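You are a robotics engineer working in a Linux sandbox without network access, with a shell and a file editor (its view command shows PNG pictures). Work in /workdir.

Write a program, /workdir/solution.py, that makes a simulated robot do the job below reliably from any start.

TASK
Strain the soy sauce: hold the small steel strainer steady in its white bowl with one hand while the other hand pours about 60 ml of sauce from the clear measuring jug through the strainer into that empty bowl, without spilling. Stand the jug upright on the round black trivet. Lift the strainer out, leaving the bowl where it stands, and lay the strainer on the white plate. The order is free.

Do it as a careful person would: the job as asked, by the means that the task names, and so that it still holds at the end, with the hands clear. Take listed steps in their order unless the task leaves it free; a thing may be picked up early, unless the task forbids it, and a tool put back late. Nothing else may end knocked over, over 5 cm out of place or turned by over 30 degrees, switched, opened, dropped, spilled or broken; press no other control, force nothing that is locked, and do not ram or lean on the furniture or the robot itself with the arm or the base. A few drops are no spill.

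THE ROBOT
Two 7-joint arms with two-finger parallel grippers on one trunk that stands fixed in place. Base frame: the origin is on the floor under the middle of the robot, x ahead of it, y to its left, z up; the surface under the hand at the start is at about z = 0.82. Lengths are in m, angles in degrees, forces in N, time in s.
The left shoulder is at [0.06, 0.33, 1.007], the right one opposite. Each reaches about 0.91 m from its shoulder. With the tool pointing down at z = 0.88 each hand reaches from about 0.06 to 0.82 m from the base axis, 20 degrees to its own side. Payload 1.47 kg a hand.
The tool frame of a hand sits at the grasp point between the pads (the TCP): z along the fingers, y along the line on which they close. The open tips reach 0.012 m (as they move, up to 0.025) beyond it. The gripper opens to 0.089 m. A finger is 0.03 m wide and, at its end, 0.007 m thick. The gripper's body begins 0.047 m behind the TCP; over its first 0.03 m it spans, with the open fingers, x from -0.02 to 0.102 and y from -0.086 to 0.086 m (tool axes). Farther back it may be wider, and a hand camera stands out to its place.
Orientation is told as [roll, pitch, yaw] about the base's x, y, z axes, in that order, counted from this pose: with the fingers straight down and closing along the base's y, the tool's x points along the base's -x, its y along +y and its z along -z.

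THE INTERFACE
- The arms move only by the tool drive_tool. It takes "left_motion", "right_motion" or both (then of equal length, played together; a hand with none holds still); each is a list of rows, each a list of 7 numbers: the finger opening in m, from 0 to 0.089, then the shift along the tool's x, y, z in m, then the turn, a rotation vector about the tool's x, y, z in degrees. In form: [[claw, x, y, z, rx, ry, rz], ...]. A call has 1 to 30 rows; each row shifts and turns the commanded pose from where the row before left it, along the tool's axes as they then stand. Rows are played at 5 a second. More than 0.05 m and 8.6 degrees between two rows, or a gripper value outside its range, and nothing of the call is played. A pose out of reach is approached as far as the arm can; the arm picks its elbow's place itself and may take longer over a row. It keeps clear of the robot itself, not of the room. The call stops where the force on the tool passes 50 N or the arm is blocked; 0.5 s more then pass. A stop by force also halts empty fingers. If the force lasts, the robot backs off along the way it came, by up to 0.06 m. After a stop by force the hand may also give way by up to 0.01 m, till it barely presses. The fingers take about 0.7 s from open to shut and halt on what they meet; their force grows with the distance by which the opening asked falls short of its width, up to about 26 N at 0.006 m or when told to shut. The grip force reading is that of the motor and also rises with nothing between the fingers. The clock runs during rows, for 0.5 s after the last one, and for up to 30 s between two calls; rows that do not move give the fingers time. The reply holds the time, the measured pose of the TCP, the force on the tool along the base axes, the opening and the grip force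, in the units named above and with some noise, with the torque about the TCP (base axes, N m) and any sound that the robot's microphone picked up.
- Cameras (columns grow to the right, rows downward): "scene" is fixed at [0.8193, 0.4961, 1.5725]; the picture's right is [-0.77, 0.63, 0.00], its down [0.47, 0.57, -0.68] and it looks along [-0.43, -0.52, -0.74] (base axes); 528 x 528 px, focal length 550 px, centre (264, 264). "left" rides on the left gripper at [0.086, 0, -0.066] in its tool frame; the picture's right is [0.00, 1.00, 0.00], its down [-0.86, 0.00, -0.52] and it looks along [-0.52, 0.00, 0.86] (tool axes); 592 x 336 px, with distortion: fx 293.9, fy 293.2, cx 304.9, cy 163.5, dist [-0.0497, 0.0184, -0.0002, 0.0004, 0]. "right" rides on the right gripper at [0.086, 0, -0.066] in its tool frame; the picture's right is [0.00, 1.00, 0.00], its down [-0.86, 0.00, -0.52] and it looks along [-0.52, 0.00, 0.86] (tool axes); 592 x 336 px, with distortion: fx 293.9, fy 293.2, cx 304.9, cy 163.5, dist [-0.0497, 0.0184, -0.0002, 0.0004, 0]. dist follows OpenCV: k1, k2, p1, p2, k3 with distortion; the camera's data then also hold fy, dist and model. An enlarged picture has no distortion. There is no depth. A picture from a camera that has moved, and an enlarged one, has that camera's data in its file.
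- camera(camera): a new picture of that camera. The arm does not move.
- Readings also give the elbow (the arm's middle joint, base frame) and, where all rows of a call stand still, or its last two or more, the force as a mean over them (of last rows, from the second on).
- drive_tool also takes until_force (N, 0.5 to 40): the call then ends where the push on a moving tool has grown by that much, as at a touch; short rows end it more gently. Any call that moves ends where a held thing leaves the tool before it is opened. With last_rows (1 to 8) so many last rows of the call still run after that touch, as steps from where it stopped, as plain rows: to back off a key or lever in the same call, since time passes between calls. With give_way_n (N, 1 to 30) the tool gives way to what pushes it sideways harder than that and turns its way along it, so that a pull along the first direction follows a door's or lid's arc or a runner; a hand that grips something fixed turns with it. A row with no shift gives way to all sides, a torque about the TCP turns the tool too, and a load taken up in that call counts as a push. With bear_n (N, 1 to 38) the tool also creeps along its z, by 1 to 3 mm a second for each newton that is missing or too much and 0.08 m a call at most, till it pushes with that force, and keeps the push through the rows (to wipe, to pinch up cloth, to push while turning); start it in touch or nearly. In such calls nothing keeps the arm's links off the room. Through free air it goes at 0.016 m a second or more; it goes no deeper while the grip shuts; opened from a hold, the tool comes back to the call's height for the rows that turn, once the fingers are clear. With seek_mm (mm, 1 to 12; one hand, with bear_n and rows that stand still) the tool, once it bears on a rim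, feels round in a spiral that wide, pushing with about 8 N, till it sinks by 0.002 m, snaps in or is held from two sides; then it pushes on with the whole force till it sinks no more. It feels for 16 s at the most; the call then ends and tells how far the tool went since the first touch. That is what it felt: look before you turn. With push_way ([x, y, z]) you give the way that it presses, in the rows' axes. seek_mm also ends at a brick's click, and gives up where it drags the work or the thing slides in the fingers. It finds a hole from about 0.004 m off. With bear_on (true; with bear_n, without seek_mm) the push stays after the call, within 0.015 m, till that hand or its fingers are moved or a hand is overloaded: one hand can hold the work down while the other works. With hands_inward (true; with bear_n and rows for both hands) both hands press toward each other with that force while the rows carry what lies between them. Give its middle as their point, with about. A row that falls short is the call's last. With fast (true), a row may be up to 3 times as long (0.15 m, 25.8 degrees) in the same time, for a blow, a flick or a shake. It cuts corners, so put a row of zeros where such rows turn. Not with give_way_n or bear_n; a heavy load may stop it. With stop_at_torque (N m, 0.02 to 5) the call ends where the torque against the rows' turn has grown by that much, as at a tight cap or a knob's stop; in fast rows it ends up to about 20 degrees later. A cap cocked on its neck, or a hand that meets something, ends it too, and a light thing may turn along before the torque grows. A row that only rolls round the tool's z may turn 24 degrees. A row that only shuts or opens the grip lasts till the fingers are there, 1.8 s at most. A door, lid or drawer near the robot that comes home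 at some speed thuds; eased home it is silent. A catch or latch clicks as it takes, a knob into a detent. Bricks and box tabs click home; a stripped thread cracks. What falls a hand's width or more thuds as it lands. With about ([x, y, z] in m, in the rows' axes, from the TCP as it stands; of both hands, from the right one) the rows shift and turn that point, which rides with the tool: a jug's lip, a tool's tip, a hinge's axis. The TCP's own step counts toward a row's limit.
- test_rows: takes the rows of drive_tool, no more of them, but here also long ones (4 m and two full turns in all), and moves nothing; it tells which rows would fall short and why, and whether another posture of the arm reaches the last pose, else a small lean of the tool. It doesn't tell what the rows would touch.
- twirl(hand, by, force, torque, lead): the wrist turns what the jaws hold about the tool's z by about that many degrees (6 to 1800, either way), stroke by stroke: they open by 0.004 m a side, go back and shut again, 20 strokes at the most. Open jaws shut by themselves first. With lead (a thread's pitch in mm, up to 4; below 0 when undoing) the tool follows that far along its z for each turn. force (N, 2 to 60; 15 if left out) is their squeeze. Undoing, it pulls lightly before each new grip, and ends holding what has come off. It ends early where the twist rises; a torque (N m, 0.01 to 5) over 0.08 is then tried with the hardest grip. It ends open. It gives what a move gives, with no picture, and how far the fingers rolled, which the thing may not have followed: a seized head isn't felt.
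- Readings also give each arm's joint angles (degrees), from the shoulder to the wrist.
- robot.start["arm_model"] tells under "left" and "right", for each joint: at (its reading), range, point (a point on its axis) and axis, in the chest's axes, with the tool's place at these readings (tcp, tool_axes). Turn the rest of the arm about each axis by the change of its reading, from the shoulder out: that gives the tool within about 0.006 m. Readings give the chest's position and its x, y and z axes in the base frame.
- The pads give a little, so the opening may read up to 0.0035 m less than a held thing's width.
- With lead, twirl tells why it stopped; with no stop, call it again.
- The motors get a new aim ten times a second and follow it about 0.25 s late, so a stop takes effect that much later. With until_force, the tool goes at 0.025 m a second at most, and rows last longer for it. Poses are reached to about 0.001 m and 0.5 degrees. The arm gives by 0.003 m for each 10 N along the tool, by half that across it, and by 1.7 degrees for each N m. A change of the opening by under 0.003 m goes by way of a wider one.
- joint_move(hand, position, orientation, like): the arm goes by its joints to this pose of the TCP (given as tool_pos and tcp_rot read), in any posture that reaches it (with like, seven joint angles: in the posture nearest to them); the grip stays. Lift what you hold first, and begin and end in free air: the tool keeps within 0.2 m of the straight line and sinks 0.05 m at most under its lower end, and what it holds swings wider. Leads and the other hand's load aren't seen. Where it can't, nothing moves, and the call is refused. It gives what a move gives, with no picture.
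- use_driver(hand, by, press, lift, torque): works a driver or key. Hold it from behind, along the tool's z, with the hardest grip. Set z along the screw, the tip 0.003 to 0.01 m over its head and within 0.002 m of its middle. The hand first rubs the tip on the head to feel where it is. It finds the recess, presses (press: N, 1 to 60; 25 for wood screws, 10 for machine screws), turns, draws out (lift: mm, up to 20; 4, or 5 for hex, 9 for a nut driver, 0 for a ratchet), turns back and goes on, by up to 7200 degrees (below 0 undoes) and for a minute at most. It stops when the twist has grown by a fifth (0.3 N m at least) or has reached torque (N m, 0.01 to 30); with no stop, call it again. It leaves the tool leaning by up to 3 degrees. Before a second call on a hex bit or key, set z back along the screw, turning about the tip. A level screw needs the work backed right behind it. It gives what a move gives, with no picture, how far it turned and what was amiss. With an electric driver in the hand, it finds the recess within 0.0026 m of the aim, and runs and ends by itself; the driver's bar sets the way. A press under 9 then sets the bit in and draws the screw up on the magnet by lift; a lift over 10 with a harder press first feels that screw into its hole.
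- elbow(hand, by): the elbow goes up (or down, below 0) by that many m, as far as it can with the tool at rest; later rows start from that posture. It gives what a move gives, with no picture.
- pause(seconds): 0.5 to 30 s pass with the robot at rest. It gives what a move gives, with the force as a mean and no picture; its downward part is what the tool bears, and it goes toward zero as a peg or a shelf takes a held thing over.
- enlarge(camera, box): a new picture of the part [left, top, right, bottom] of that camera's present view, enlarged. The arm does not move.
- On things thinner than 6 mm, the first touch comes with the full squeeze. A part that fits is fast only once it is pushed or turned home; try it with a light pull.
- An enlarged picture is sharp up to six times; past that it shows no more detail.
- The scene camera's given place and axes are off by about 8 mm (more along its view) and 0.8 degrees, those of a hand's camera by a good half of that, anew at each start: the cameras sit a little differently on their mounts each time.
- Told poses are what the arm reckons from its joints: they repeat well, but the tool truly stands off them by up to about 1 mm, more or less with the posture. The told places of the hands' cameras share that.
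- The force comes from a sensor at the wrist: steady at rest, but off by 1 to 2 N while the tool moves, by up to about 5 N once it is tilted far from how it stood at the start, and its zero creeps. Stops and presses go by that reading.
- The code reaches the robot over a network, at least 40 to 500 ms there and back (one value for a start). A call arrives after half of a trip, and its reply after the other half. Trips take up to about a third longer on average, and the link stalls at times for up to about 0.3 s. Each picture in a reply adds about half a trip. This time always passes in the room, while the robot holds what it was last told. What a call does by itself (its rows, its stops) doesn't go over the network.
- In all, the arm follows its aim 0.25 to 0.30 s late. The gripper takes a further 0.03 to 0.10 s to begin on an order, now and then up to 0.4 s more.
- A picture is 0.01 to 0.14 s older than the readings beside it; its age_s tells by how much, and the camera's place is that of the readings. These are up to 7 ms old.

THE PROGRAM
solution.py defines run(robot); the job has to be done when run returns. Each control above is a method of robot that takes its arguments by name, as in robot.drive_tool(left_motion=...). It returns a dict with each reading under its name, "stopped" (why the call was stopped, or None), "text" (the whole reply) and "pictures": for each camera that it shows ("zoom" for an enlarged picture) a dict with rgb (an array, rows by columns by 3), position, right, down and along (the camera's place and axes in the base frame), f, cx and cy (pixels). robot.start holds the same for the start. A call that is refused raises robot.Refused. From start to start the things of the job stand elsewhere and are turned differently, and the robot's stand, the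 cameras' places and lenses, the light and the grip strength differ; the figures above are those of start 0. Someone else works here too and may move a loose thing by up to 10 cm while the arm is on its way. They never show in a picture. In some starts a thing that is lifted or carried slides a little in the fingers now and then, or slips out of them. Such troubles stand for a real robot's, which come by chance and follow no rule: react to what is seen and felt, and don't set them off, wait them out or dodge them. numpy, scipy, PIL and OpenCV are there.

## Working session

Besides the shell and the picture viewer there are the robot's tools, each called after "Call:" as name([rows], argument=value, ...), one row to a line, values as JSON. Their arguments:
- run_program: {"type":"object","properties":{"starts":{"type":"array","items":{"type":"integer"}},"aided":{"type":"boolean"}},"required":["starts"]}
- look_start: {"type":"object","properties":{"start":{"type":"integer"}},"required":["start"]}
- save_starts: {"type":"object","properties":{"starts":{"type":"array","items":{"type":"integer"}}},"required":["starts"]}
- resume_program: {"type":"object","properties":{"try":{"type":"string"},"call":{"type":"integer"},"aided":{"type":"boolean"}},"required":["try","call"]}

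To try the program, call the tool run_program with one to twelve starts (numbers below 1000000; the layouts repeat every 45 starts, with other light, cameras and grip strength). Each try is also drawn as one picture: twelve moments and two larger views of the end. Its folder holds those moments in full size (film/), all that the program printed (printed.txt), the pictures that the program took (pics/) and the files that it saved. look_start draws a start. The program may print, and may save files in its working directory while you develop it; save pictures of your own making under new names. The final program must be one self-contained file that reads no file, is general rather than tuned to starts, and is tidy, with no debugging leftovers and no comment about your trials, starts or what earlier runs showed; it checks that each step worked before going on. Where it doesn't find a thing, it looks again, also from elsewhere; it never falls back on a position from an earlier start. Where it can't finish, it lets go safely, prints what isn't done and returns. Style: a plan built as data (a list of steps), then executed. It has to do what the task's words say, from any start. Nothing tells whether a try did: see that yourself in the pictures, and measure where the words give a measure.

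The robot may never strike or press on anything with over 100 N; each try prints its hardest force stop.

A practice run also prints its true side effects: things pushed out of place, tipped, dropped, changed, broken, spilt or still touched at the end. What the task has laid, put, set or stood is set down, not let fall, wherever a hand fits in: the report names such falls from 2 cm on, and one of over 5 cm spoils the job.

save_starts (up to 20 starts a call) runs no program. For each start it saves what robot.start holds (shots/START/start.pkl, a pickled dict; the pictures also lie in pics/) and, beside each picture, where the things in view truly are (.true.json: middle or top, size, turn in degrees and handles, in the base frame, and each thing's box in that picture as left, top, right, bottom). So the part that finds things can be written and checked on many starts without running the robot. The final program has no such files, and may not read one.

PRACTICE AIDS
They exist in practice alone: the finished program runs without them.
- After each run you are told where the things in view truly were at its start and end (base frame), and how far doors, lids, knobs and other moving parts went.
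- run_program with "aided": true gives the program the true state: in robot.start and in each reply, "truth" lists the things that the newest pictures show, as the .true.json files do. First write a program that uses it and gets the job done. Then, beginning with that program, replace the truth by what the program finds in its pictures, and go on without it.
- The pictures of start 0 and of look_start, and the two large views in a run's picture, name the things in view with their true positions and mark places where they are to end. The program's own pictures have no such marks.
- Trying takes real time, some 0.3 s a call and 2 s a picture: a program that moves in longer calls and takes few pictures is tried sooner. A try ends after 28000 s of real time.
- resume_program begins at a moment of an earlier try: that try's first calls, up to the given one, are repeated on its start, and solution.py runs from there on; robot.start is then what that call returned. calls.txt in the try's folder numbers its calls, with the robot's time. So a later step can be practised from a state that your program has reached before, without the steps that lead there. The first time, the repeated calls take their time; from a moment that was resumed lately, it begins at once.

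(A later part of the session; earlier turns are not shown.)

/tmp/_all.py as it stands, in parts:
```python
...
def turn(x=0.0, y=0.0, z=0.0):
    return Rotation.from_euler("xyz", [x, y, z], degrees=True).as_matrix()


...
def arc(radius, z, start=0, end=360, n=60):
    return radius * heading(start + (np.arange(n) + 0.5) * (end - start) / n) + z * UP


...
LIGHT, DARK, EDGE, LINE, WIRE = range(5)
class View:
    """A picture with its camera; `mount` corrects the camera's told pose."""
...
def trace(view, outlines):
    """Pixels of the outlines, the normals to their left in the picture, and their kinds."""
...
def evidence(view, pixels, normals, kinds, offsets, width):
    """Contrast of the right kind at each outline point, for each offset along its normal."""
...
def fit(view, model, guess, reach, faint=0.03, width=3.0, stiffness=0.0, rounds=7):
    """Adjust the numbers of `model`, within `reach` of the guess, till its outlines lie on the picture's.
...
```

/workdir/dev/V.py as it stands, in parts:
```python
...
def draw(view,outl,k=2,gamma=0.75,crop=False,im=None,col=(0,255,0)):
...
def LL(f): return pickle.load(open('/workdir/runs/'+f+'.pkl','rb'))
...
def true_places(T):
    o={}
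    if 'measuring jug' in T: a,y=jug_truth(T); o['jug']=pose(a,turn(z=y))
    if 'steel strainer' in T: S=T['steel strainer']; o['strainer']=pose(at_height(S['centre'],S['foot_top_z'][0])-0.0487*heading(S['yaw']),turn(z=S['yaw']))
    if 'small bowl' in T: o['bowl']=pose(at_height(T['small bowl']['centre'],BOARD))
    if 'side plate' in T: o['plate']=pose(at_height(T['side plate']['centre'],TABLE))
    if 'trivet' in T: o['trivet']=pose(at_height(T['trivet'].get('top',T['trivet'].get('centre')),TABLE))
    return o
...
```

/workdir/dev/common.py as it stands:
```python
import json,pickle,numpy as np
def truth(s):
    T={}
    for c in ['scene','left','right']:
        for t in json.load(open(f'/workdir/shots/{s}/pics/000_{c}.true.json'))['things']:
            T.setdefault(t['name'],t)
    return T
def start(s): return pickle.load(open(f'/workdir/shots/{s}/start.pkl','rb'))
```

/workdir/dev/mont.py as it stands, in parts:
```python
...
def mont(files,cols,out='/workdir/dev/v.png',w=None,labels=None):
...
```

```bash
cd /workdir; cat runs/011_start36/printed.txt | cut -c1-260; cat dev/mont.py; ls runs/011_start36
```

```text
    r t 6.8 30 [0.3488, -0.3621, 1.19] [-1.0, -58.4, -7.7, 135.2, 3.9, 71.0, -19.1] [-0.1623, -0.333, 1.2048] [0.6, 0.1, 0.3] [0.0, 0.09, 0.01] 0.0887 
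    r t 8.7 6 [0.3472, -0.3791, 1.193] [-7.1, -60.8, -4.2, 137.7, 2.6, 67.5, -10.7] [-0.1689, -0.305, 1.1951] [0.0, 0.1, 0.0] [0.0, 0.0, -0.02] 0.0887 
r0
    l t 15.9 30 [0.3752, 0.1409, 1.2082] [8.9, -45.2, 17.3, 125.7, 5.5, 64.6, 12.1] [-0.1131, 0.3409, 1.249] [-0.4, 0.0, -0.6] [-0.01, -0.09, 0.0] 0.0887 
    l t 17.8 6 [0.3761, 0.1402, 1.2128] [2.6, -46.3, 23.8, 124.4, 2.9, 65.3, 24.4] [-0.1201, 0.317, 1.244] [-0.2, 0.2, -0.3] [-0.02, -0.06, -0.02] 0.0887 
l1
    l t 20.3 7 [0.5349, 0.1202, 1.1391] [-13.7, -26.5, 37.3, 130.3, -9.9, 26.4, 34.4] [-0.0231, 0.277, 1.288] [-0.3, -0.2, -0.4] [0.02, -0.07, 0.01] 0.0887 
l2
    l t 23.1 9 [0.3332, 0.2005, 1.0821] [11.0, -63.8, 17.7, 153.7, 3.9, 57.9, 22.1] [-0.179, 0.3599, 1.181] [-0.4, 0.2, -0.5] [-0.01, -0.08, -0.02] 0.0887 
top
    l t 25.8 8 [0.3068, 0.2218, 1.0415] [15.0, -42.2, 6.0, 140.0, 4.3, 82.0, 5.0] [-0.094, 0.366, 1.2591] [-0.2, -0.2, -0.3] [0.04, -0.01, 0.0] 0.0499 
prepinch
      truth {'name': 'measuring jug', 'centre': [0.378, 0.204, 0.892], 'size': [0.173, 0.12, 0.145], 'yaw': 166.0, 'tilt': 0, 'foot_top_z': [0.82, 0.965], 'handles': [[0.3, 0.223, 0.9]]}
    l t 29.0 11 [0.3067, 0.2215, 0.9414] [15.4, -40.6, 7.4, 155.5, 5.5, 64.9, 4.8] [-0.0871, 0.364, 1.263] [-0.1, -0.1, 0.0] [0.02, 0.0, 0.0] 0.0499 
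pinch
    l t 30.6 1 [0.3067, 0.2215, 0.9416] [15.4, -40.6, 7.4, 155.5, 5.5, 64.9, 4.8] [-0.0879, 0.3641, 1.2629] [-0.2, -0.5, 0.2] [0.02, 0.03, -0.02] 0.022 
0.022
    l t 33.0 8 [0.2538, 0.1807, 0.9428] [21.3, -48.3, 14.2, 158.6, 11.4, 69.2, 13.1] [-0.117, 0.385, 1.24] [-0.1, 0.4, 0.1] [0.11, -0.01, 0.08] 0.022 
    l t 34.7 5 [0.2631, 0.2028, 0.9426] [23.4, -49.0, 7.6, 159.6, 6.1, 69.0, -3.7] [-0.1149, 0.3981, 1.238] [0.3, 0.1, 0.0] [0.01, -0.09, 0.06] 0.022 
    l t 35.8 2 [0.263, 0.2031, 0.9418] [23.3, -49.0, 7.6, 159.8, 6.1, 68.8, -3.7] [-0.1149, 0.3981, 1.238] [-0.6, 0.9, 0.4] [-0.01, -0.03, 0.04] 0.022 
    l t 37.2 1 [0.263, 0.2031, 0.9418] [23.3, -49.0, 7.6, 159.8, 6.1, 68.8, -3.7] [-0.1149, 0.3981, 1.238] [0.0, 0.1, 0.0] [-0.02, 0.01, 0.0] 0.0496 
    l t 39.3 7 [0.2627, 0.2036, 1.0714] [22.3, -48.1, 5.9, 138.1, 4.4, 89.5, -3.6] [-0.111, 0.395, 1.242] [0.0, -0.1, 0.0] [0.01, 0.01, -0.01] 0.0496 
postpinch
    l t 45.8 24 [0.2217, 0.1445, 1.0755] [-7.5, -62.8, 75.9, 131.9, -15.9, 97.3, 100.1] [-0.186, 0.2461, 1.1519] [0.3, 0.2, 0.0] [0.0, 0.0, 0.01] 0.0296 
highside
    l t 48.2 7 [0.2216, 0.1449, 0.9347] [-16.5, -48.2, 99.4, 136.9, -11.9, 90.2, 125.7] [-0.1399, 0.2171, 1.1961] [0.5, 0.2, -0.2] [0.03, 0.01, 0.05] 0.0296 
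preside
      truth {'name': 'measuring jug', 'centre': [0.326, 0.166, 0.892], 'size': [0.173, 0.12, 0.145], 'yaw': 150.0, 'tilt': 0, 'foot_top_z': [0.82, 0.965], 'handles': [[0.256, 0.206, 0.9]]}
    l t 51.4 11 [0.2502, 0.1953, 0.9232] [-13.8, -47.6, 95.1, 147.4, -14.0, 81.6, 126.3] [-0.1411, 0.2271, 1.2011] [0.6, 0.2, -0.2] [0.01, 0.02, 0.07] 0.0296 
side
    l t 53.1 1 [0.2509, 0.1945, 0.9233] [-13.8, -48.1, 95.2, 147.4, -13.9, 81.4, 127.1] [-0.1419, 0.227, 1.1988] [1.8, -0.2, 2.4] [-0.27, -0.59, 0.03] 0.0099 
gripped
      truth {'name': 'measuring jug', 'centre': [0.327, 0.165, 0.893], 'size': [0.173, 0.12, 0.145], 'yaw': 150.0, 'tilt': 0, 'foot_top_z': [0.82, 0.965], 'handles': [[0.257, 0.205, 0.9]]}
    l t 55.9 8 [0.2503, 0.1956, 0.9627] [-7.6, -46.9, 86.2, 146.9, -17.9, 85.8, 123.0] [-0.1429, 0.2501, 1.21] [0.4, 0.2, -3.2] [0.12, 0.28, 0.04] 0.0099 
lifted
      truth {'name': 'measuring jug', 'centre': [0.326, 0.167, 0.929], 'size': [0.173, 0.12, 0.145], 'yaw': 150.0, 'tilt': 2, 'foot_top_z': [0.853, 1.005], 'handles': [[0.256, 0.206, 0.939]]}
    l t 62.0 23 [0.5499, 0.2939, 0.9618] [-79.7, -90.1, 83.5, 158.9, -27.1, -41.8, 107.6] [0.0589, 0.032, 1.012] [0.0, 0.2, -3.7] [0.29, 0.12, -0.01] 0.0099 
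hover
      truth {'name': 'measuring jug', 'centre': [0.589, 0.222, 0.93], 'size': [0.173, 0.12, 0.145], 'yaw': 111.0, 'tilt': 4, 'foot_top_z': [0.851, 1.009], 'handles': [[0.561, 0.297, 0.94]]}
    r t 66.1 15 [0.4711, -0.0064, 1.0359] [-31.6, -44.1, 74.8, 144.5, 13.4, 1.9, 37.0] [-0.0791, -0.185, 1.2272] [-0.1, -0.3, 0.4] [0.03, 0.04, 0.03] 0.0548 
shigh
    r t 70.1 6 [0.4728, -0.0064, 0.9232] [-17.2, 4.7, 67.7, 141.1, -117.2, 48.1, 142.0] [0.1161, -0.2971, 1.297] [-0.1, 0.6, -0.2] [-0.01, -0.04, -0.07] 0.0548 
spre
    r t 73.1 10 [0.491, -0.0041, 0.8762] [-10.6, 21.6, 60.9, 139.4, -126.7, 61.1, 142.1] [0.198, -0.3091, 1.27] [0.0, 0.0, 0.2] [0.01, 0.02, -0.02] 0.0548 
    r t 74.4 1 [0.4909, -0.0042, 0.8763] [-10.6, 21.5, 60.9, 139.4, -126.8, 61.1, 142.1] [0.198, -0.3091, 1.27] [-0.2, -0.2, 0.5] [0.02, 0.02, 0.02] 0.0293 
sgrip
empty
      truth {'name': 'steel strainer', 'centre': [0.569, 0.005, 0.851], 'size': [0.203, 0.081, 0.046], 'yaw': -173.0, 'tilt': 0, 'foot_top_z': [0.828, 0.874]}
    l t 77.0 6 [0.5427, 0.2411, 0.9601] [-71.6, -89.6, 83.5, 158.3, -28.8, -37.3, 109.6] [0.017, 0.036, 1.0151] [0.1, 0.5, -3.5] [0.27, 0.08, -0.06] 0.0099 
    l t 82.7 25 [0.6055, 0.1391, 1.0335] [-79.0, -95.6, 69.9, 134.4, -54.4, -34.2, 78.3] [0.0519, 0.033, 0.9958] [-0.1, 0.4, -3.4] [0.03, 0.01, -0.06] 0.0096 
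t58
t58r
      truth {'name': 'measuring jug', 'centre': [0.619, 0.124, 0.95], 'size': [0.173, 0.12, 0.145], 'yaw': 94.0, 'tilt': 60, 'foot_top_z': [0.838, 1.062], 'handles': [[0.616, 0.157, 1.023]]}
    l t 86.3 11 [0.6057, 0.1258, 1.0322] [-77.8, -96.7, 69.9, 132.0, -59.0, -31.2, 78.5] [0.046, 0.0331, 0.991] [0.0, 0.3, -3.6] [0.0, -0.01, -0.04] 0.0096 
64 [-0.2, 0.4, -3.7] [0.0, -0.02, -0.07]
p64
    l t 92.0 5 [0.6052, 0.1217, 1.0303] [-77.1, -97.1, 70.3, 131.5, -59.9, -29.9, 78.0] [0.043, 0.0329, 0.989] [0.1, 0.2, -3.7] [0.0, -0.02, -0.02] 0.0096 
66 [0.1, 0.0, -3.5] [0.0, 0.01, 0.0]
p66
    l t 97.8 5 [0.6054, 0.1163, 1.0295] [-76.6, -96.2, 70.7, 130.4, -61.9, -28.2, 77.8] [0.04, 0.0329, 0.992] [-0.2, 0.0, -3.5] [-0.01, -0.01, 0.0] 0.0096 
68 [-0.2, 0.2, -3.2] [-0.01, 0.0, -0.03]
p68
    l t 103.1 3 [0.6056, 0.1149, 1.0317] [-76.5, -95.9, 70.6, 129.9, -62.8, -27.7, 77.3] [0.039, 0.033, 0.9939] [0.0, 0.1, -3.3] [-0.01, -0.01, 0.0] 0.0096 
69 [-0.1, 0.2, -3.0] [-0.02, 0.01, -0.02]
p69
    l t 108.4 3 [0.6056, 0.1119, 1.033] [-76.1, -95.0, 70.8, 129.3, -64.2, -26.6, 77.2] [0.038, 0.0331, 0.999] [0.1, 0.0, -3.0] [-0.03, 0.0, 0.01] 0.0096 
70 [0.1, 0.0, -2.9] [-0.03, 0.0, 0.01]
p70
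    l t 113.8 3 [0.6048, 0.1097, 1.0349] [-75.7, -94.8, 70.7, 129.0, -65.2, -25.8, 76.9] [0.0351, 0.033, 1.0] [-0.3, -0.2, -3.1] [-0.01, -0.03, 0.02] 0.0096 
71 [-0.1, 0.2, -2.8] [-0.02, 0.01, -0.02]
p71
    l t 119.1 3 [0.6052, 0.1067, 1.0369] [-75.4, -93.7, 70.9, 128.2, -66.6, -24.7, 76.8] [0.0341, 0.033, 1.0048] [-0.3, 0.2, -2.9] [-0.03, 0.0, -0.03] 0.0096 
72 [-0.3, 0.3, -2.5] [-0.03, 0.03, -0.05]
p72
t72
      truth {'name': 'measuring jug', 'centre': [0.618, 0.112, 0.952], 'size': [0.173, 0.12, 0.145], 'yaw': 97.0, 'tilt': 74, 'foot_top_z': [0.847, 1.056], 'handles': [[0.616, 0.127, 1.031]]}
    l t 125.8 8 [0.6054, 0.1355, 1.034] [-78.5, -95.8, 69.8, 133.6, -56.2, -33.0, 78.3] [0.05, 0.0329, 0.996] [-0.2, -0.1, -2.8] [0.02, -0.01, 0.01] 0.0096 
pend
    l t 134.7 26 [0.5425, 0.241, 0.9602] [-71.9, -89.7, 83.2, 158.3, -29.3, -38.0, 109.6] [0.019, 0.0349, 1.015] [0.0, 0.1, -3.0] [0.23, 0.03, 0.01] 0.0099 
back
backr
backs
    l t 137.6 6 [0.5494, 0.2943, 0.9627] [-79.8, -90.4, 82.9, 158.8, -28.1, -42.0, 108.4] [0.0591, 0.0319, 1.011] [-0.1, -0.1, -2.6] [0.21, 0.08, 0.02] 0.0099 
hover2
hover2r
      truth {'name': 'measuring jug', 'centre': [0.589, 0.222, 0.931], 'size': [0.173, 0.12, 0.145], 'yaw': 111.0, 'tilt': 4, 'foot_top_z': [0.852, 1.009], 'handles': [[0.56, 0.297, 0.941]]}
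    l t 139.5 3 [0.5498, 0.2942, 0.9558] [-79.8, -91.3, 84.3, 158.8, -26.8, -42.2, 108.8] [0.0601, 0.032, 1.0051] [-0.3, -0.1, -2.4] [0.2, 0.1, 0.0] 0.0099 
16 [-0.3, -0.1, -2.7] [0.21, 0.07, 0.01]
    l t 142.0 2 [0.5488, 0.2942, 0.9538] [-79.7, -91.7, 84.8, 159.0, -26.3, -42.2, 108.9] [0.059, 0.0319, 1.003] [-0.2, 0.1, -2.6] [0.2, 0.09, -0.01] 0.0099 
13 [-0.3, 0.4, -2.6] [0.19, 0.08, -0.06]
    l t 144.4 2 [0.5491, 0.2944, 0.9501] [-79.7, -92.1, 85.6, 159.0, -25.6, -42.3, 109.1] [0.059, 0.0318, 0.9999] [-0.2, 0.3, -2.5] [0.19, 0.09, -0.05] 0.0099 
10 [-0.1, 0.2, -2.6] [0.19, 0.09, -0.02]
    l t 146.8 2 [0.5493, 0.2945, 0.947] [-79.8, -92.5, 86.2, 159.0, -25.0, -42.4, 109.3] [0.0589, 0.0318, 0.998] [-0.3, 0.0, -2.7] [0.2, 0.06, -0.02] 0.0099 
7 [-0.4, 0.1, -2.7] [0.2, 0.06, -0.04]
    l t 149.3 2 [0.5494, 0.2932, 0.9451] [-79.5, -92.9, 86.9, 159.0, -24.3, -42.2, 109.8] [0.0579, 0.033, 0.9951] [-0.5, 0.5, -1.2] [0.06, -0.06, -0.05] 0.0099 
4 [-0.6, 0.3, -0.9] [0.03, -0.09, -0.04]
    l t 151.7 2 [0.5488, 0.2943, 0.943] [-79.5, -93.5, 87.6, 159.3, -23.0, -42.5, 110.3] [0.058, 0.0332, 0.9908] [-1.5, 1.0, 3.0] [-0.18, -0.24, -0.05] 0.0096 
1 [-1.2, 0.9, 2.7] [-0.17, -0.27, -0.02]
    l t 154.1 2 [0.5485, 0.2948, 0.9416] [-79.4, -94.1, 88.3, 159.4, -22.0, -42.5, 110.7] [0.0581, 0.0329, 0.9881] [-2.2, 1.3, 5.1] [-0.27, -0.43, -0.04] 0.0099 
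-2 [-2.0, 1.2, 5.0] [-0.26, -0.45, -0.01]
    l t 156.7 3 [0.5502, 0.2939, 0.9391] [-79.8, -93.5, 88.4, 158.9, -22.3, -42.3, 110.4] [0.0601, 0.033, 0.99] [-1.8, 1.0, 9.2] [-0.61, -0.58, 0.01] 0.0099 
-5 [-0.6, 0.9, 9.4] [-0.67, -0.52, -0.01]
down
      truth {'name': 'measuring jug', 'centre': [0.588, 0.22, 0.91], 'size': [0.173, 0.12, 0.145], 'yaw': 108.0, 'tilt': 0, 'foot_top_z': [0.838, 0.983], 'handles': [[0.562, 0.296, 0.918]]}
    l t 160.4 1 [0.5505, 0.2938, 0.9395] [-79.8, -92.9, 88.4, 158.9, -22.2, -42.2, 110.3] [0.06, 0.033, 0.994] [-0.3, -0.2, -0.1] [0.01, -0.03, 0.01] 0.0304 
    l t 162.5 7 [0.4951, 0.2745, 0.9452] [-63.5, -91.3, 85.7, 168.1, -28.1, -35.2, 113.0] [-0.0239, 0.044, 1.004] [-0.3, 0.0, -0.1] [0.01, -0.03, -0.01] 0.0304 
off
    l t 164.9 7 [0.4958, 0.2746, 1.0954] [-52.2, -66.7, 48.6, 159.4, -56.8, -17.7, 99.6] [-0.065, 0.104, 1.1549] [-0.3, 0.1, -0.3] [0.0, -0.05, -0.03] 0.0304 
    l t 167.1 7 [0.4734, 0.1686, 1.1288] [2.1, -34.4, 27.3, 136.5, -32.5, 42.9, 67.0] [-0.0681, 0.3099, 1.2751] [-0.4, -0.1, -0.2] [0.01, -0.06, 0.0] 0.0304 
jugend
      truth {'name': 'measuring jug', 'centre': [0.588, 0.22, 0.91], 'size': [0.173, 0.12, 0.145], 'yaw': 108.0, 'tilt': 0, 'foot_top_z': [0.838, 0.983], 'handles': [[0.563, 0.297, 0.918]]}
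    l t 169.3 6 [0.4534, 0.3068, 1.1336] [4.2, -48.2, 6.5, 149.5, -32.2, 36.6, 49.0] [-0.1239, 0.337, 1.241] [-0.2, -0.5, -0.2] [0.05, -0.03, 0.04] 0.0304 
    r t 172.7 13 [0.491, -0.0038, 0.9345] [-17.4, 6.1, 66.0, 138.2, -117.6, 46.7, 139.3] [0.124, -0.2999, 1.296] [-0.3, -0.7, 0.0] [0.05, 0.07, 0.08] 0.0293 
slift
      truth {'name': 'steel strainer', 'centre': [0.569, 0.006, 0.909], 'size': [0.203, 0.081, 0.046], 'yaw': -173.0, 'tilt': 0, 'foot_top_z': [0.886, 0.932]}
plate az -70
    r t 178.1 22 [0.302, -0.1346, 0.9309] [12.2, 22.9, 62.0, 123.7, -46.6, 113.9, 164.5] [0.1841, -0.2561, 1.267] [-0.3, 0.2, -0.2] [0.07, -0.01, 0.03] 0.0293 
overplate
      truth {'name': 'steel strainer', 'centre': [0.329, -0.208, 0.905], 'size': [0.203, 0.081, 0.046], 'yaw': 110.0, 'tilt': 0, 'foot_top_z': [0.882, 0.928]}
    r t 181.2 10 [0.3015, -0.1335, 0.8751] [16.5, 32.0, 56.9, 124.0, -50.2, 111.6, 171.8] [0.22, -0.2368, 1.24] [0.0, -0.1, 0.4] [0.11, 0.02, 0.03] 0.0293 
laid
      truth {'name': 'steel strainer', 'centre': [0.328, -0.207, 0.849], 'size': [0.203, 0.081, 0.046], 'yaw': 110.0, 'tilt': 0, 'foot_top_z': [0.826, 0.873]}
    r t 182.7 1 [0.3015, -0.1336, 0.8752] [16.5, 32.0, 57.0, 124.0, -50.2, 111.5, 171.8] [0.219, -0.2369, 1.2401] [-0.3, 0.0, 0.6] [0.1, 0.0, 0.05] 0.0548 
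    r t 184.4 5 [0.301, -0.1345, 0.975] [8.6, 15.4, 65.7, 122.4, -44.1, 115.5, 157.6] [0.15, -0.2679, 1.2839] [0.0, -0.4, 0.2] [0.07, -0.01, 0.03] 0.0548 
    r t 186.2 5 [0.296, -0.1164, 1.0518] [-0.4, -15.3, 62.4, 118.6, -25.6, 101.6, 129.2] [0.006, -0.2828, 1.296] [-0.2, -0.4, 0.4] [0.09, -0.01, 0.05] 0.0548 
plateend
      truth {'name': 'steel strainer', 'centre': [0.328, -0.207, 0.849], 'size': [0.203, 0.081, 0.046], 'yaw': 110.0, 'tilt': 0, 'foot_top_z': [0.826, 0.872]}
    l t 189.8 13 [0.5415, 0.005, 0.9826] [-4.9, 5.6, 45.9, 122.3, -68.3, 34.3, 92.4] [0.1279, 0.298, 1.2949] [-0.7, -0.3, -0.2] [0.02, -0.08, 0.03] 0.0304 
bowlend
import sys,cv2,numpy as np
def mont(files,cols,out='/workdir/dev/v.png',w=None,labels=None):
    ims=[cv2.imread(f) if isinstance(f,str) else f for f in files]
    w=w or 592
    ims=[cv2.resize(i,(w,int(i.shape[0]*w/i.shape[1])),interpolation=cv2.INTER_AREA) if i.shape[1]!=w else i.copy() for i in ims]
    for k,(i,f) in enumerate(zip(ims,files)):
        t=labels[k] if labels else (f.split('/')[-1][:-4] if isinstance(f,str) else '')
        cv2.putText(i,t,(3,14),0,0.5,(0,255,255),1)
    rows=[]
    for r in range(0,len(ims),cols):
        h=max(i.shape[0] for i in ims[r:r+cols]); row=np.zeros((h,w*cols,3),np.uint8)
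        for c,i in enumerate(ims[r:r+cols]): row[:i.shape[0],c*w:(c+1)*w]=i
        rows.append(row)
    cv2.imwrite(out,np.vstack(rows))
if __name__=='__main__':
    d=sys.argv[1]; mont([f'/workdir/runs/{d}/{n}.png' for n in sys.argv[4:]],int(sys.argv[2]),w=int(sys.argv[3]))
back.pkl
back.png
backr.pkl
backr.png
backs.pkl
backs.png
bowlend.pkl
bowlend.png
calls.txt
down.pkl
down.png
empty.pkl
empty.png
film
film.png
gripped.pkl
gripped.png
highside.pkl
highside.png
hover.pkl
hover.png
hover2.pkl
hover2.png
hover2r.pkl
hover2r.png
jugend.pkl
jugend.png
l1.pkl
l1.png
l2.pkl
l2.png
laid.pkl
laid.png
lifted.pkl
lifted.png
off.pkl
off.png
overplate.pkl
overplate.png
p64.pkl
p64.png
p66.pkl
p66.png
p68.pkl
p68.png
p69.pkl
p69.png
p70.pkl
p70.png
p71.pkl
p71.png
p72.pkl
p72.png
pend.pkl
pend.png
pics
pinch.pkl
pinch.png
plateend.pkl
plateend.png
postpinch.pkl
postpinch.png
prepinch.pkl
prepinch.png
preside.pkl
preside.png
printed.txt
r0.pkl
r0.png
sgrip.pkl
sgrip.png
shigh.pkl
shigh.png
side.pkl
side.png
slift.pkl
slift.png
solution.py
spre.pkl
spre.png
t58.pkl
t58.png
t58r.pkl
t58r.png
t72.pkl
t72.png
top.pkl
top.png
```

View /workdir/start0/pics/000_scene.png

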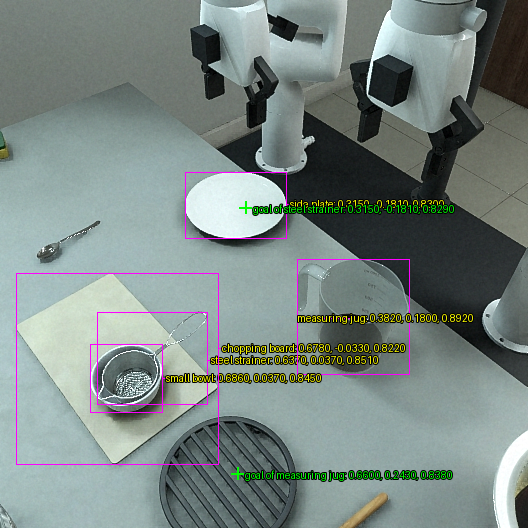

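```bash
cd /workdir/dev; python mont.py 011_start36 3 592 r0 l1 l2 top prepinch pinch postpinch highside preside side gripped lifted; cp v.png m0.png; python mont.py 011_start36 3 592 hover shigh spre sgrip t58 t58r t72 back backr hover2 hover2r down; cp v.png m1.png;  python mont.py 011_start36 3 592 empty p64 p66 p68 p69 p70 p71 p72 pend bowlend off jugend slift overplate laid plateend; cp v.png m2.png
```

```text
(no output)
```

View /workdir/dev/m0.png

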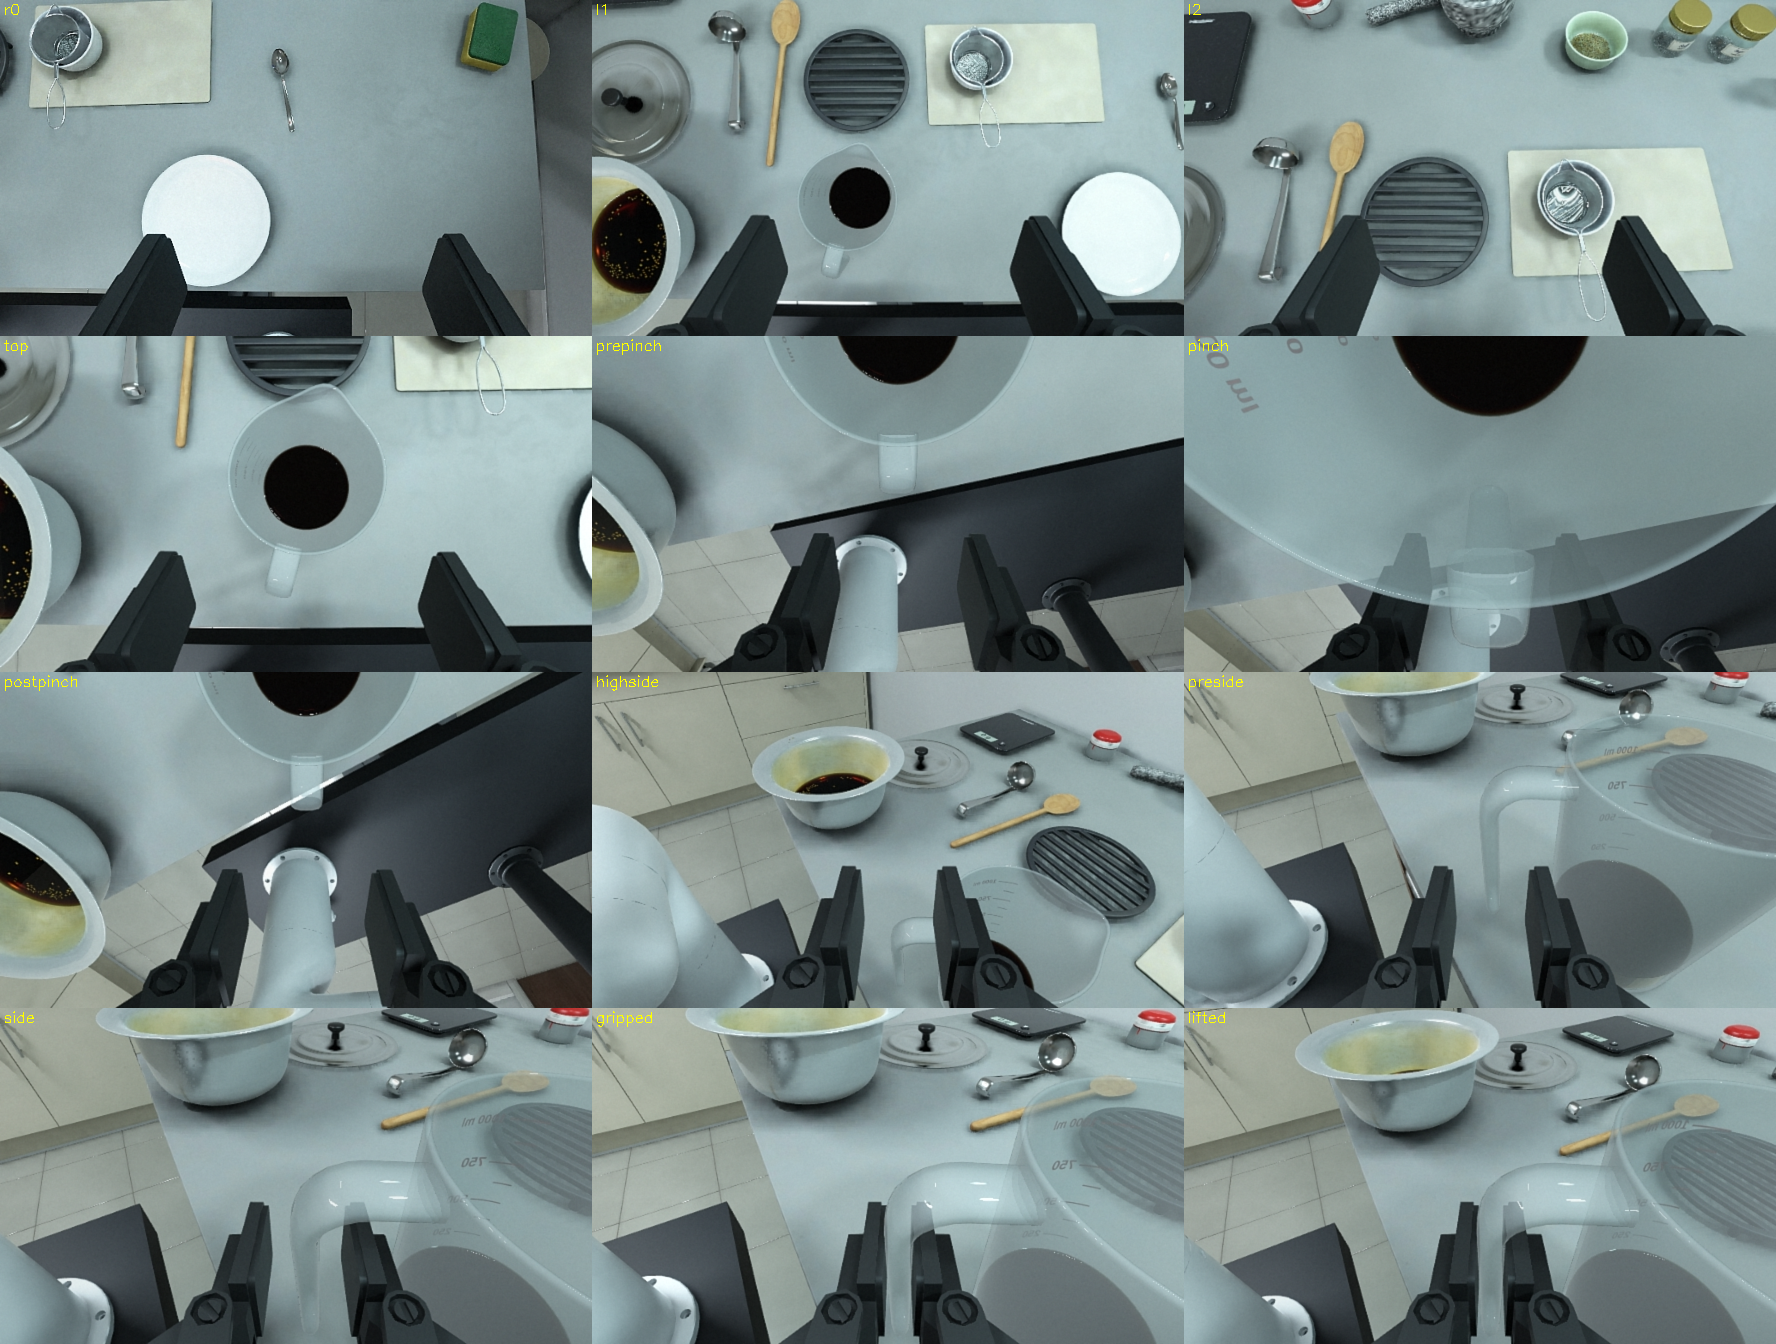

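View /workdir/dev/m1.png

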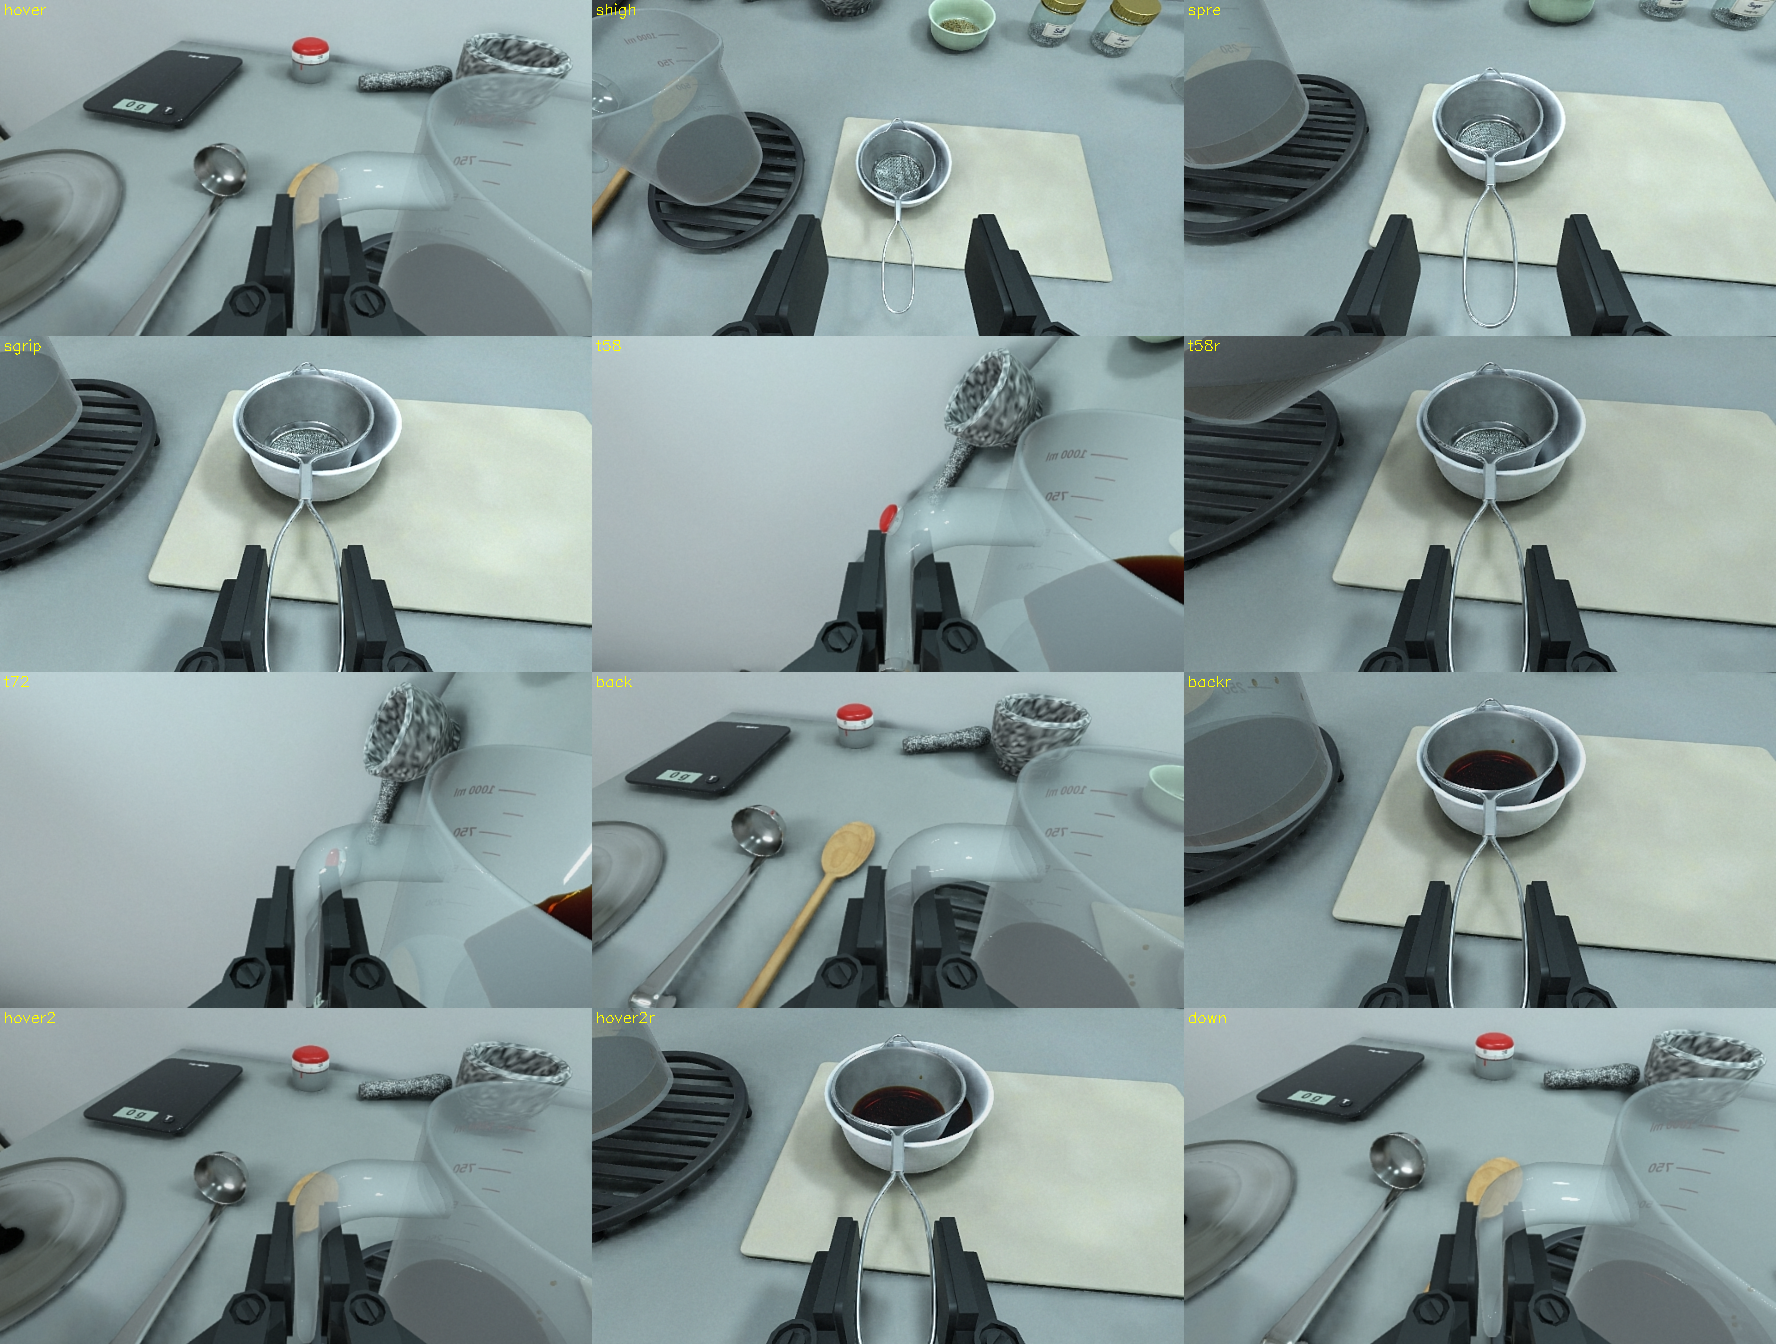

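View /workdir/dev/m2.png

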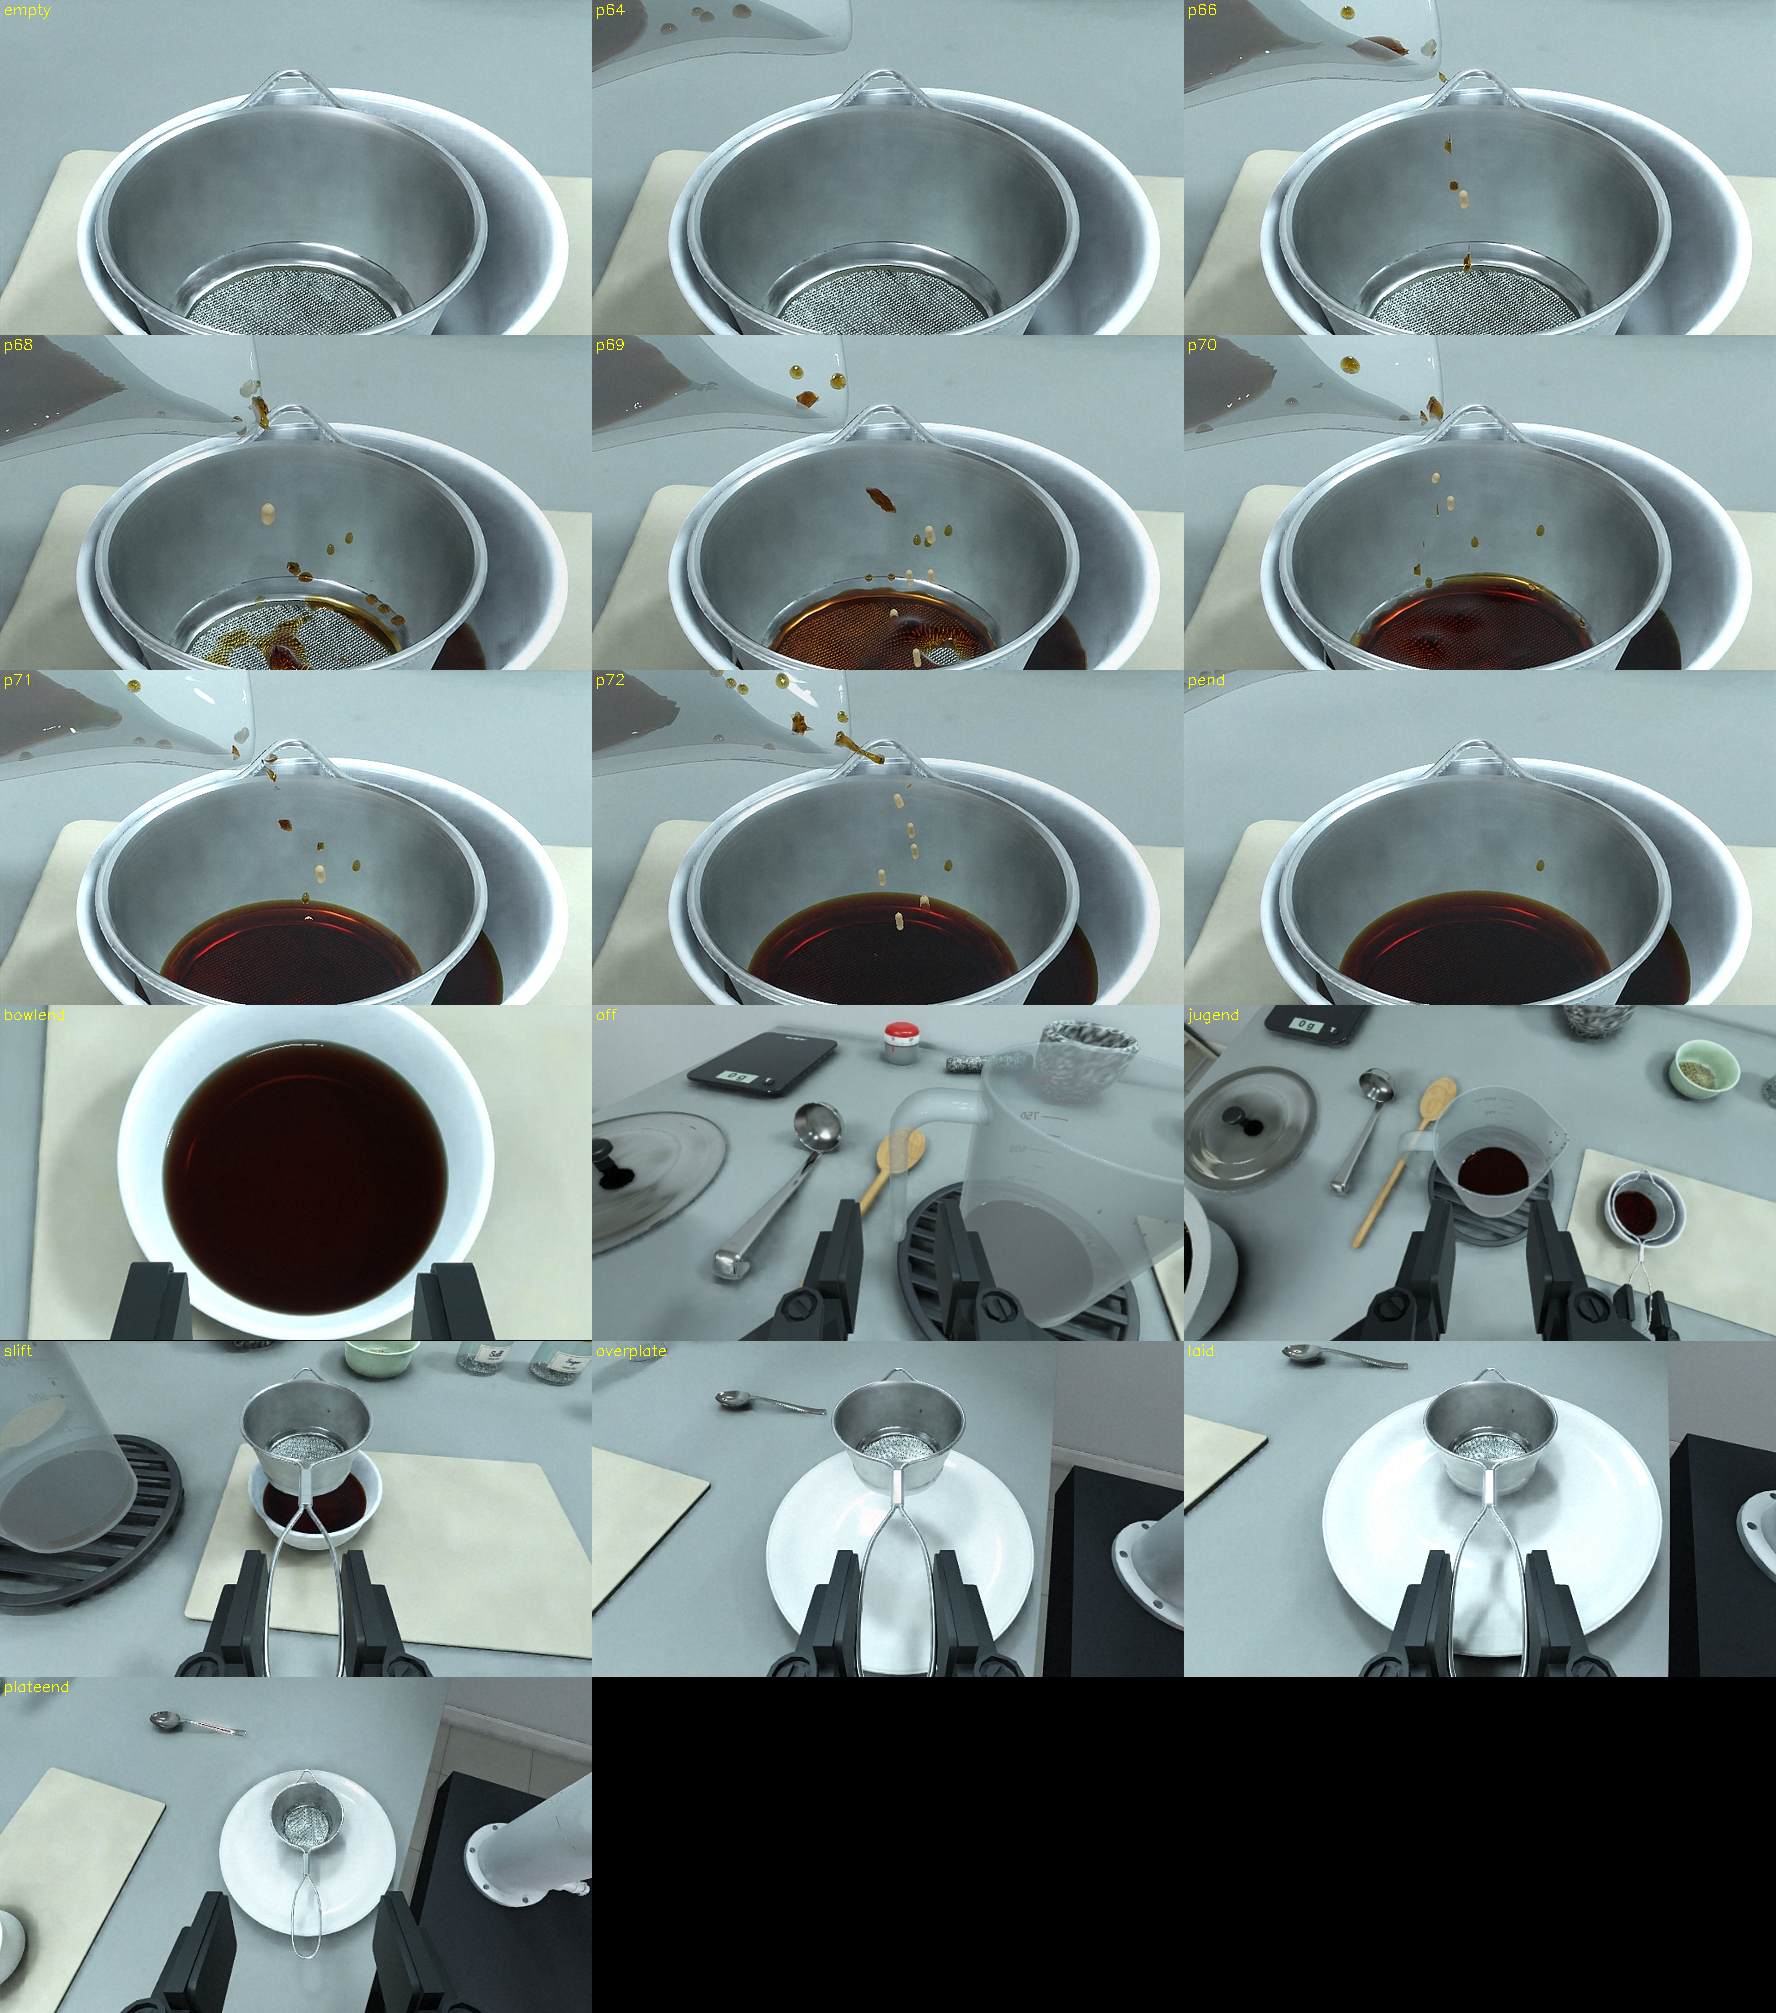

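```bash
cd /workdir/dev; cat > lv.py <<'EOF'
from V import *
from scipy.optimize import least_squares
def vw(f):
    d=LL(f); h=d['cam']; v=View(d['pic'],d['mount'] if d['mount'] is not None else np.eye(4)); return d,v
def backproj(v,px,z):
    ray=np.c_[(px-v.centre)/v.focal,np.ones(len(px))]@v.camera[:3,:3].T
    return v.camera[:3,3]+ray*((z-v.camera[2,3])/ray[:,2])[:,None]
if __name__=='__main__':
  d,v=vw('011_start36/empty'); P=true_places(d['T']); print(P['strainer'][:3,3],P['bowl'][:3,3], v.size, v.focal, v.camera[:3,3], d['T']['small bowl'])
  # ring
  x,s=fit(v,lambda x:[(arc(x[3],x[2],30,330)@turn(z=-173).T+[x[0],x[1],0],LINE)],[*P['strainer'][:2,3],0.8725,0.0377],[0.004,0.004,1e-5,0.002],width=10); print('ring',x,s); K=np.array([x[0],x[1],0])
  ims=[draw(v,[(arc(x[3],x[2],30,330)@turn(z=-173).T+K,LINE)],k=1)]
  xb,s=fit(v,lambda x:[(arc(x[3],x[2],-140,-20)+[x[0],x[1],0],LIGHT),(arc(x[3],x[2],50,110)+[x[0],x[1],0],LIGHT)],[*P['bowl'][:2,3],0.8655,0.051],[0.004,0.004,1e-5,0.002],width=10); print('bowl',xb,s); B=np.array([xb[0],xb[1],0])
  ims.append(draw(v,[(arc(xb[3],xb[2])+B,LINE)],k=1))
  for n in ['p69','p70','p71','p72','pend']:
    d,v=vw('011_start36/'+n)
    m=lambda x:[(arc(x[0],x[1],-55,65)+K,DARK)]
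    best=max((fit(v,m,[0.028,z],[0.004,0.002],faint=0.3) for z in np.arange(0.832,0.85,0.002)),key=lambda r:evidence(v,*trace(v,m(r[0])),np.array([0.]),3).sum())
    x=best[0]; im=draw(v,m(x),k=1)
    m2=lambda r:[(arc(r[0],x[1],-80,-55)+B,DARK)]
    r,s=fit(v,m2,[0.036],[0.008],faint=0.3); print(n,x,best[1],'bowl r',r,s)
    ims.append(draw(v,m2(r),k=1,im=im))
  d,v=vw('011_start36/bowlend')
  xb,s=fit(v,lambda x:[(arc(x[3],x[2])+[x[0],x[1],0],LIGHT)],[*P['bowl'][:2,3],0.8655,0.051],[0.004,0.004,1e-5,0.002],width=10); print('bowl',xb,s); B=np.array([xb[0],xb[1],0])
  m=lambda x:[(arc(x[0],x[1])+B,DARK)]
  x,s=fit(v,m,[0.04,0.845],[0.004,0.01],faint=0.3); print(x,s); ims.append(draw(v,m(x)+[(arc(xb[3],xb[2])+B,LINE)],k=1))
  mont(ims,3)
EOF
python lv.py
```

```text
[0.6173 0.0109 0.828 ] [0.618 0.005 0.824] [592 335] [847.1 847.1] [ 0.4687 -0.0055  0.9754] {'name': 'small bowl', 'centre': [0.618, 0.005, 0.845], 'size': [0.102, 0.102, 0.042], 'yaw': 91.0, 'tilt': 0, 'foot_top_z': [0.824, 0.866]}
ring [0.6153 0.006  0.8725 0.0378] 0.43333333333333335
bowl [0.6158 0.0057 0.8655 0.0503] 1.0
p69 [0.0325 0.8304] 0.48333333333333334 bowl r [0.0438] 0.55
p70 [0.0341 0.8296] 0.36666666666666664 bowl r [0.046] 0.3389830508474576
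p71 [0.0189 0.8468] 0.5166666666666667 bowl r [0.0395] 0.4166666666666667
p72 [0.0199 0.8483] 0.48333333333333334 bowl r [0.0401] 0.43333333333333335
pend [0.0198 0.8487] 0.5166666666666667 bowl r [0.0399] 0.43333333333333335
bowl [0.6191 0.0049 0.8655 0.0509] 0.9772727272727273
[0.0421 0.8427] 1.0
```

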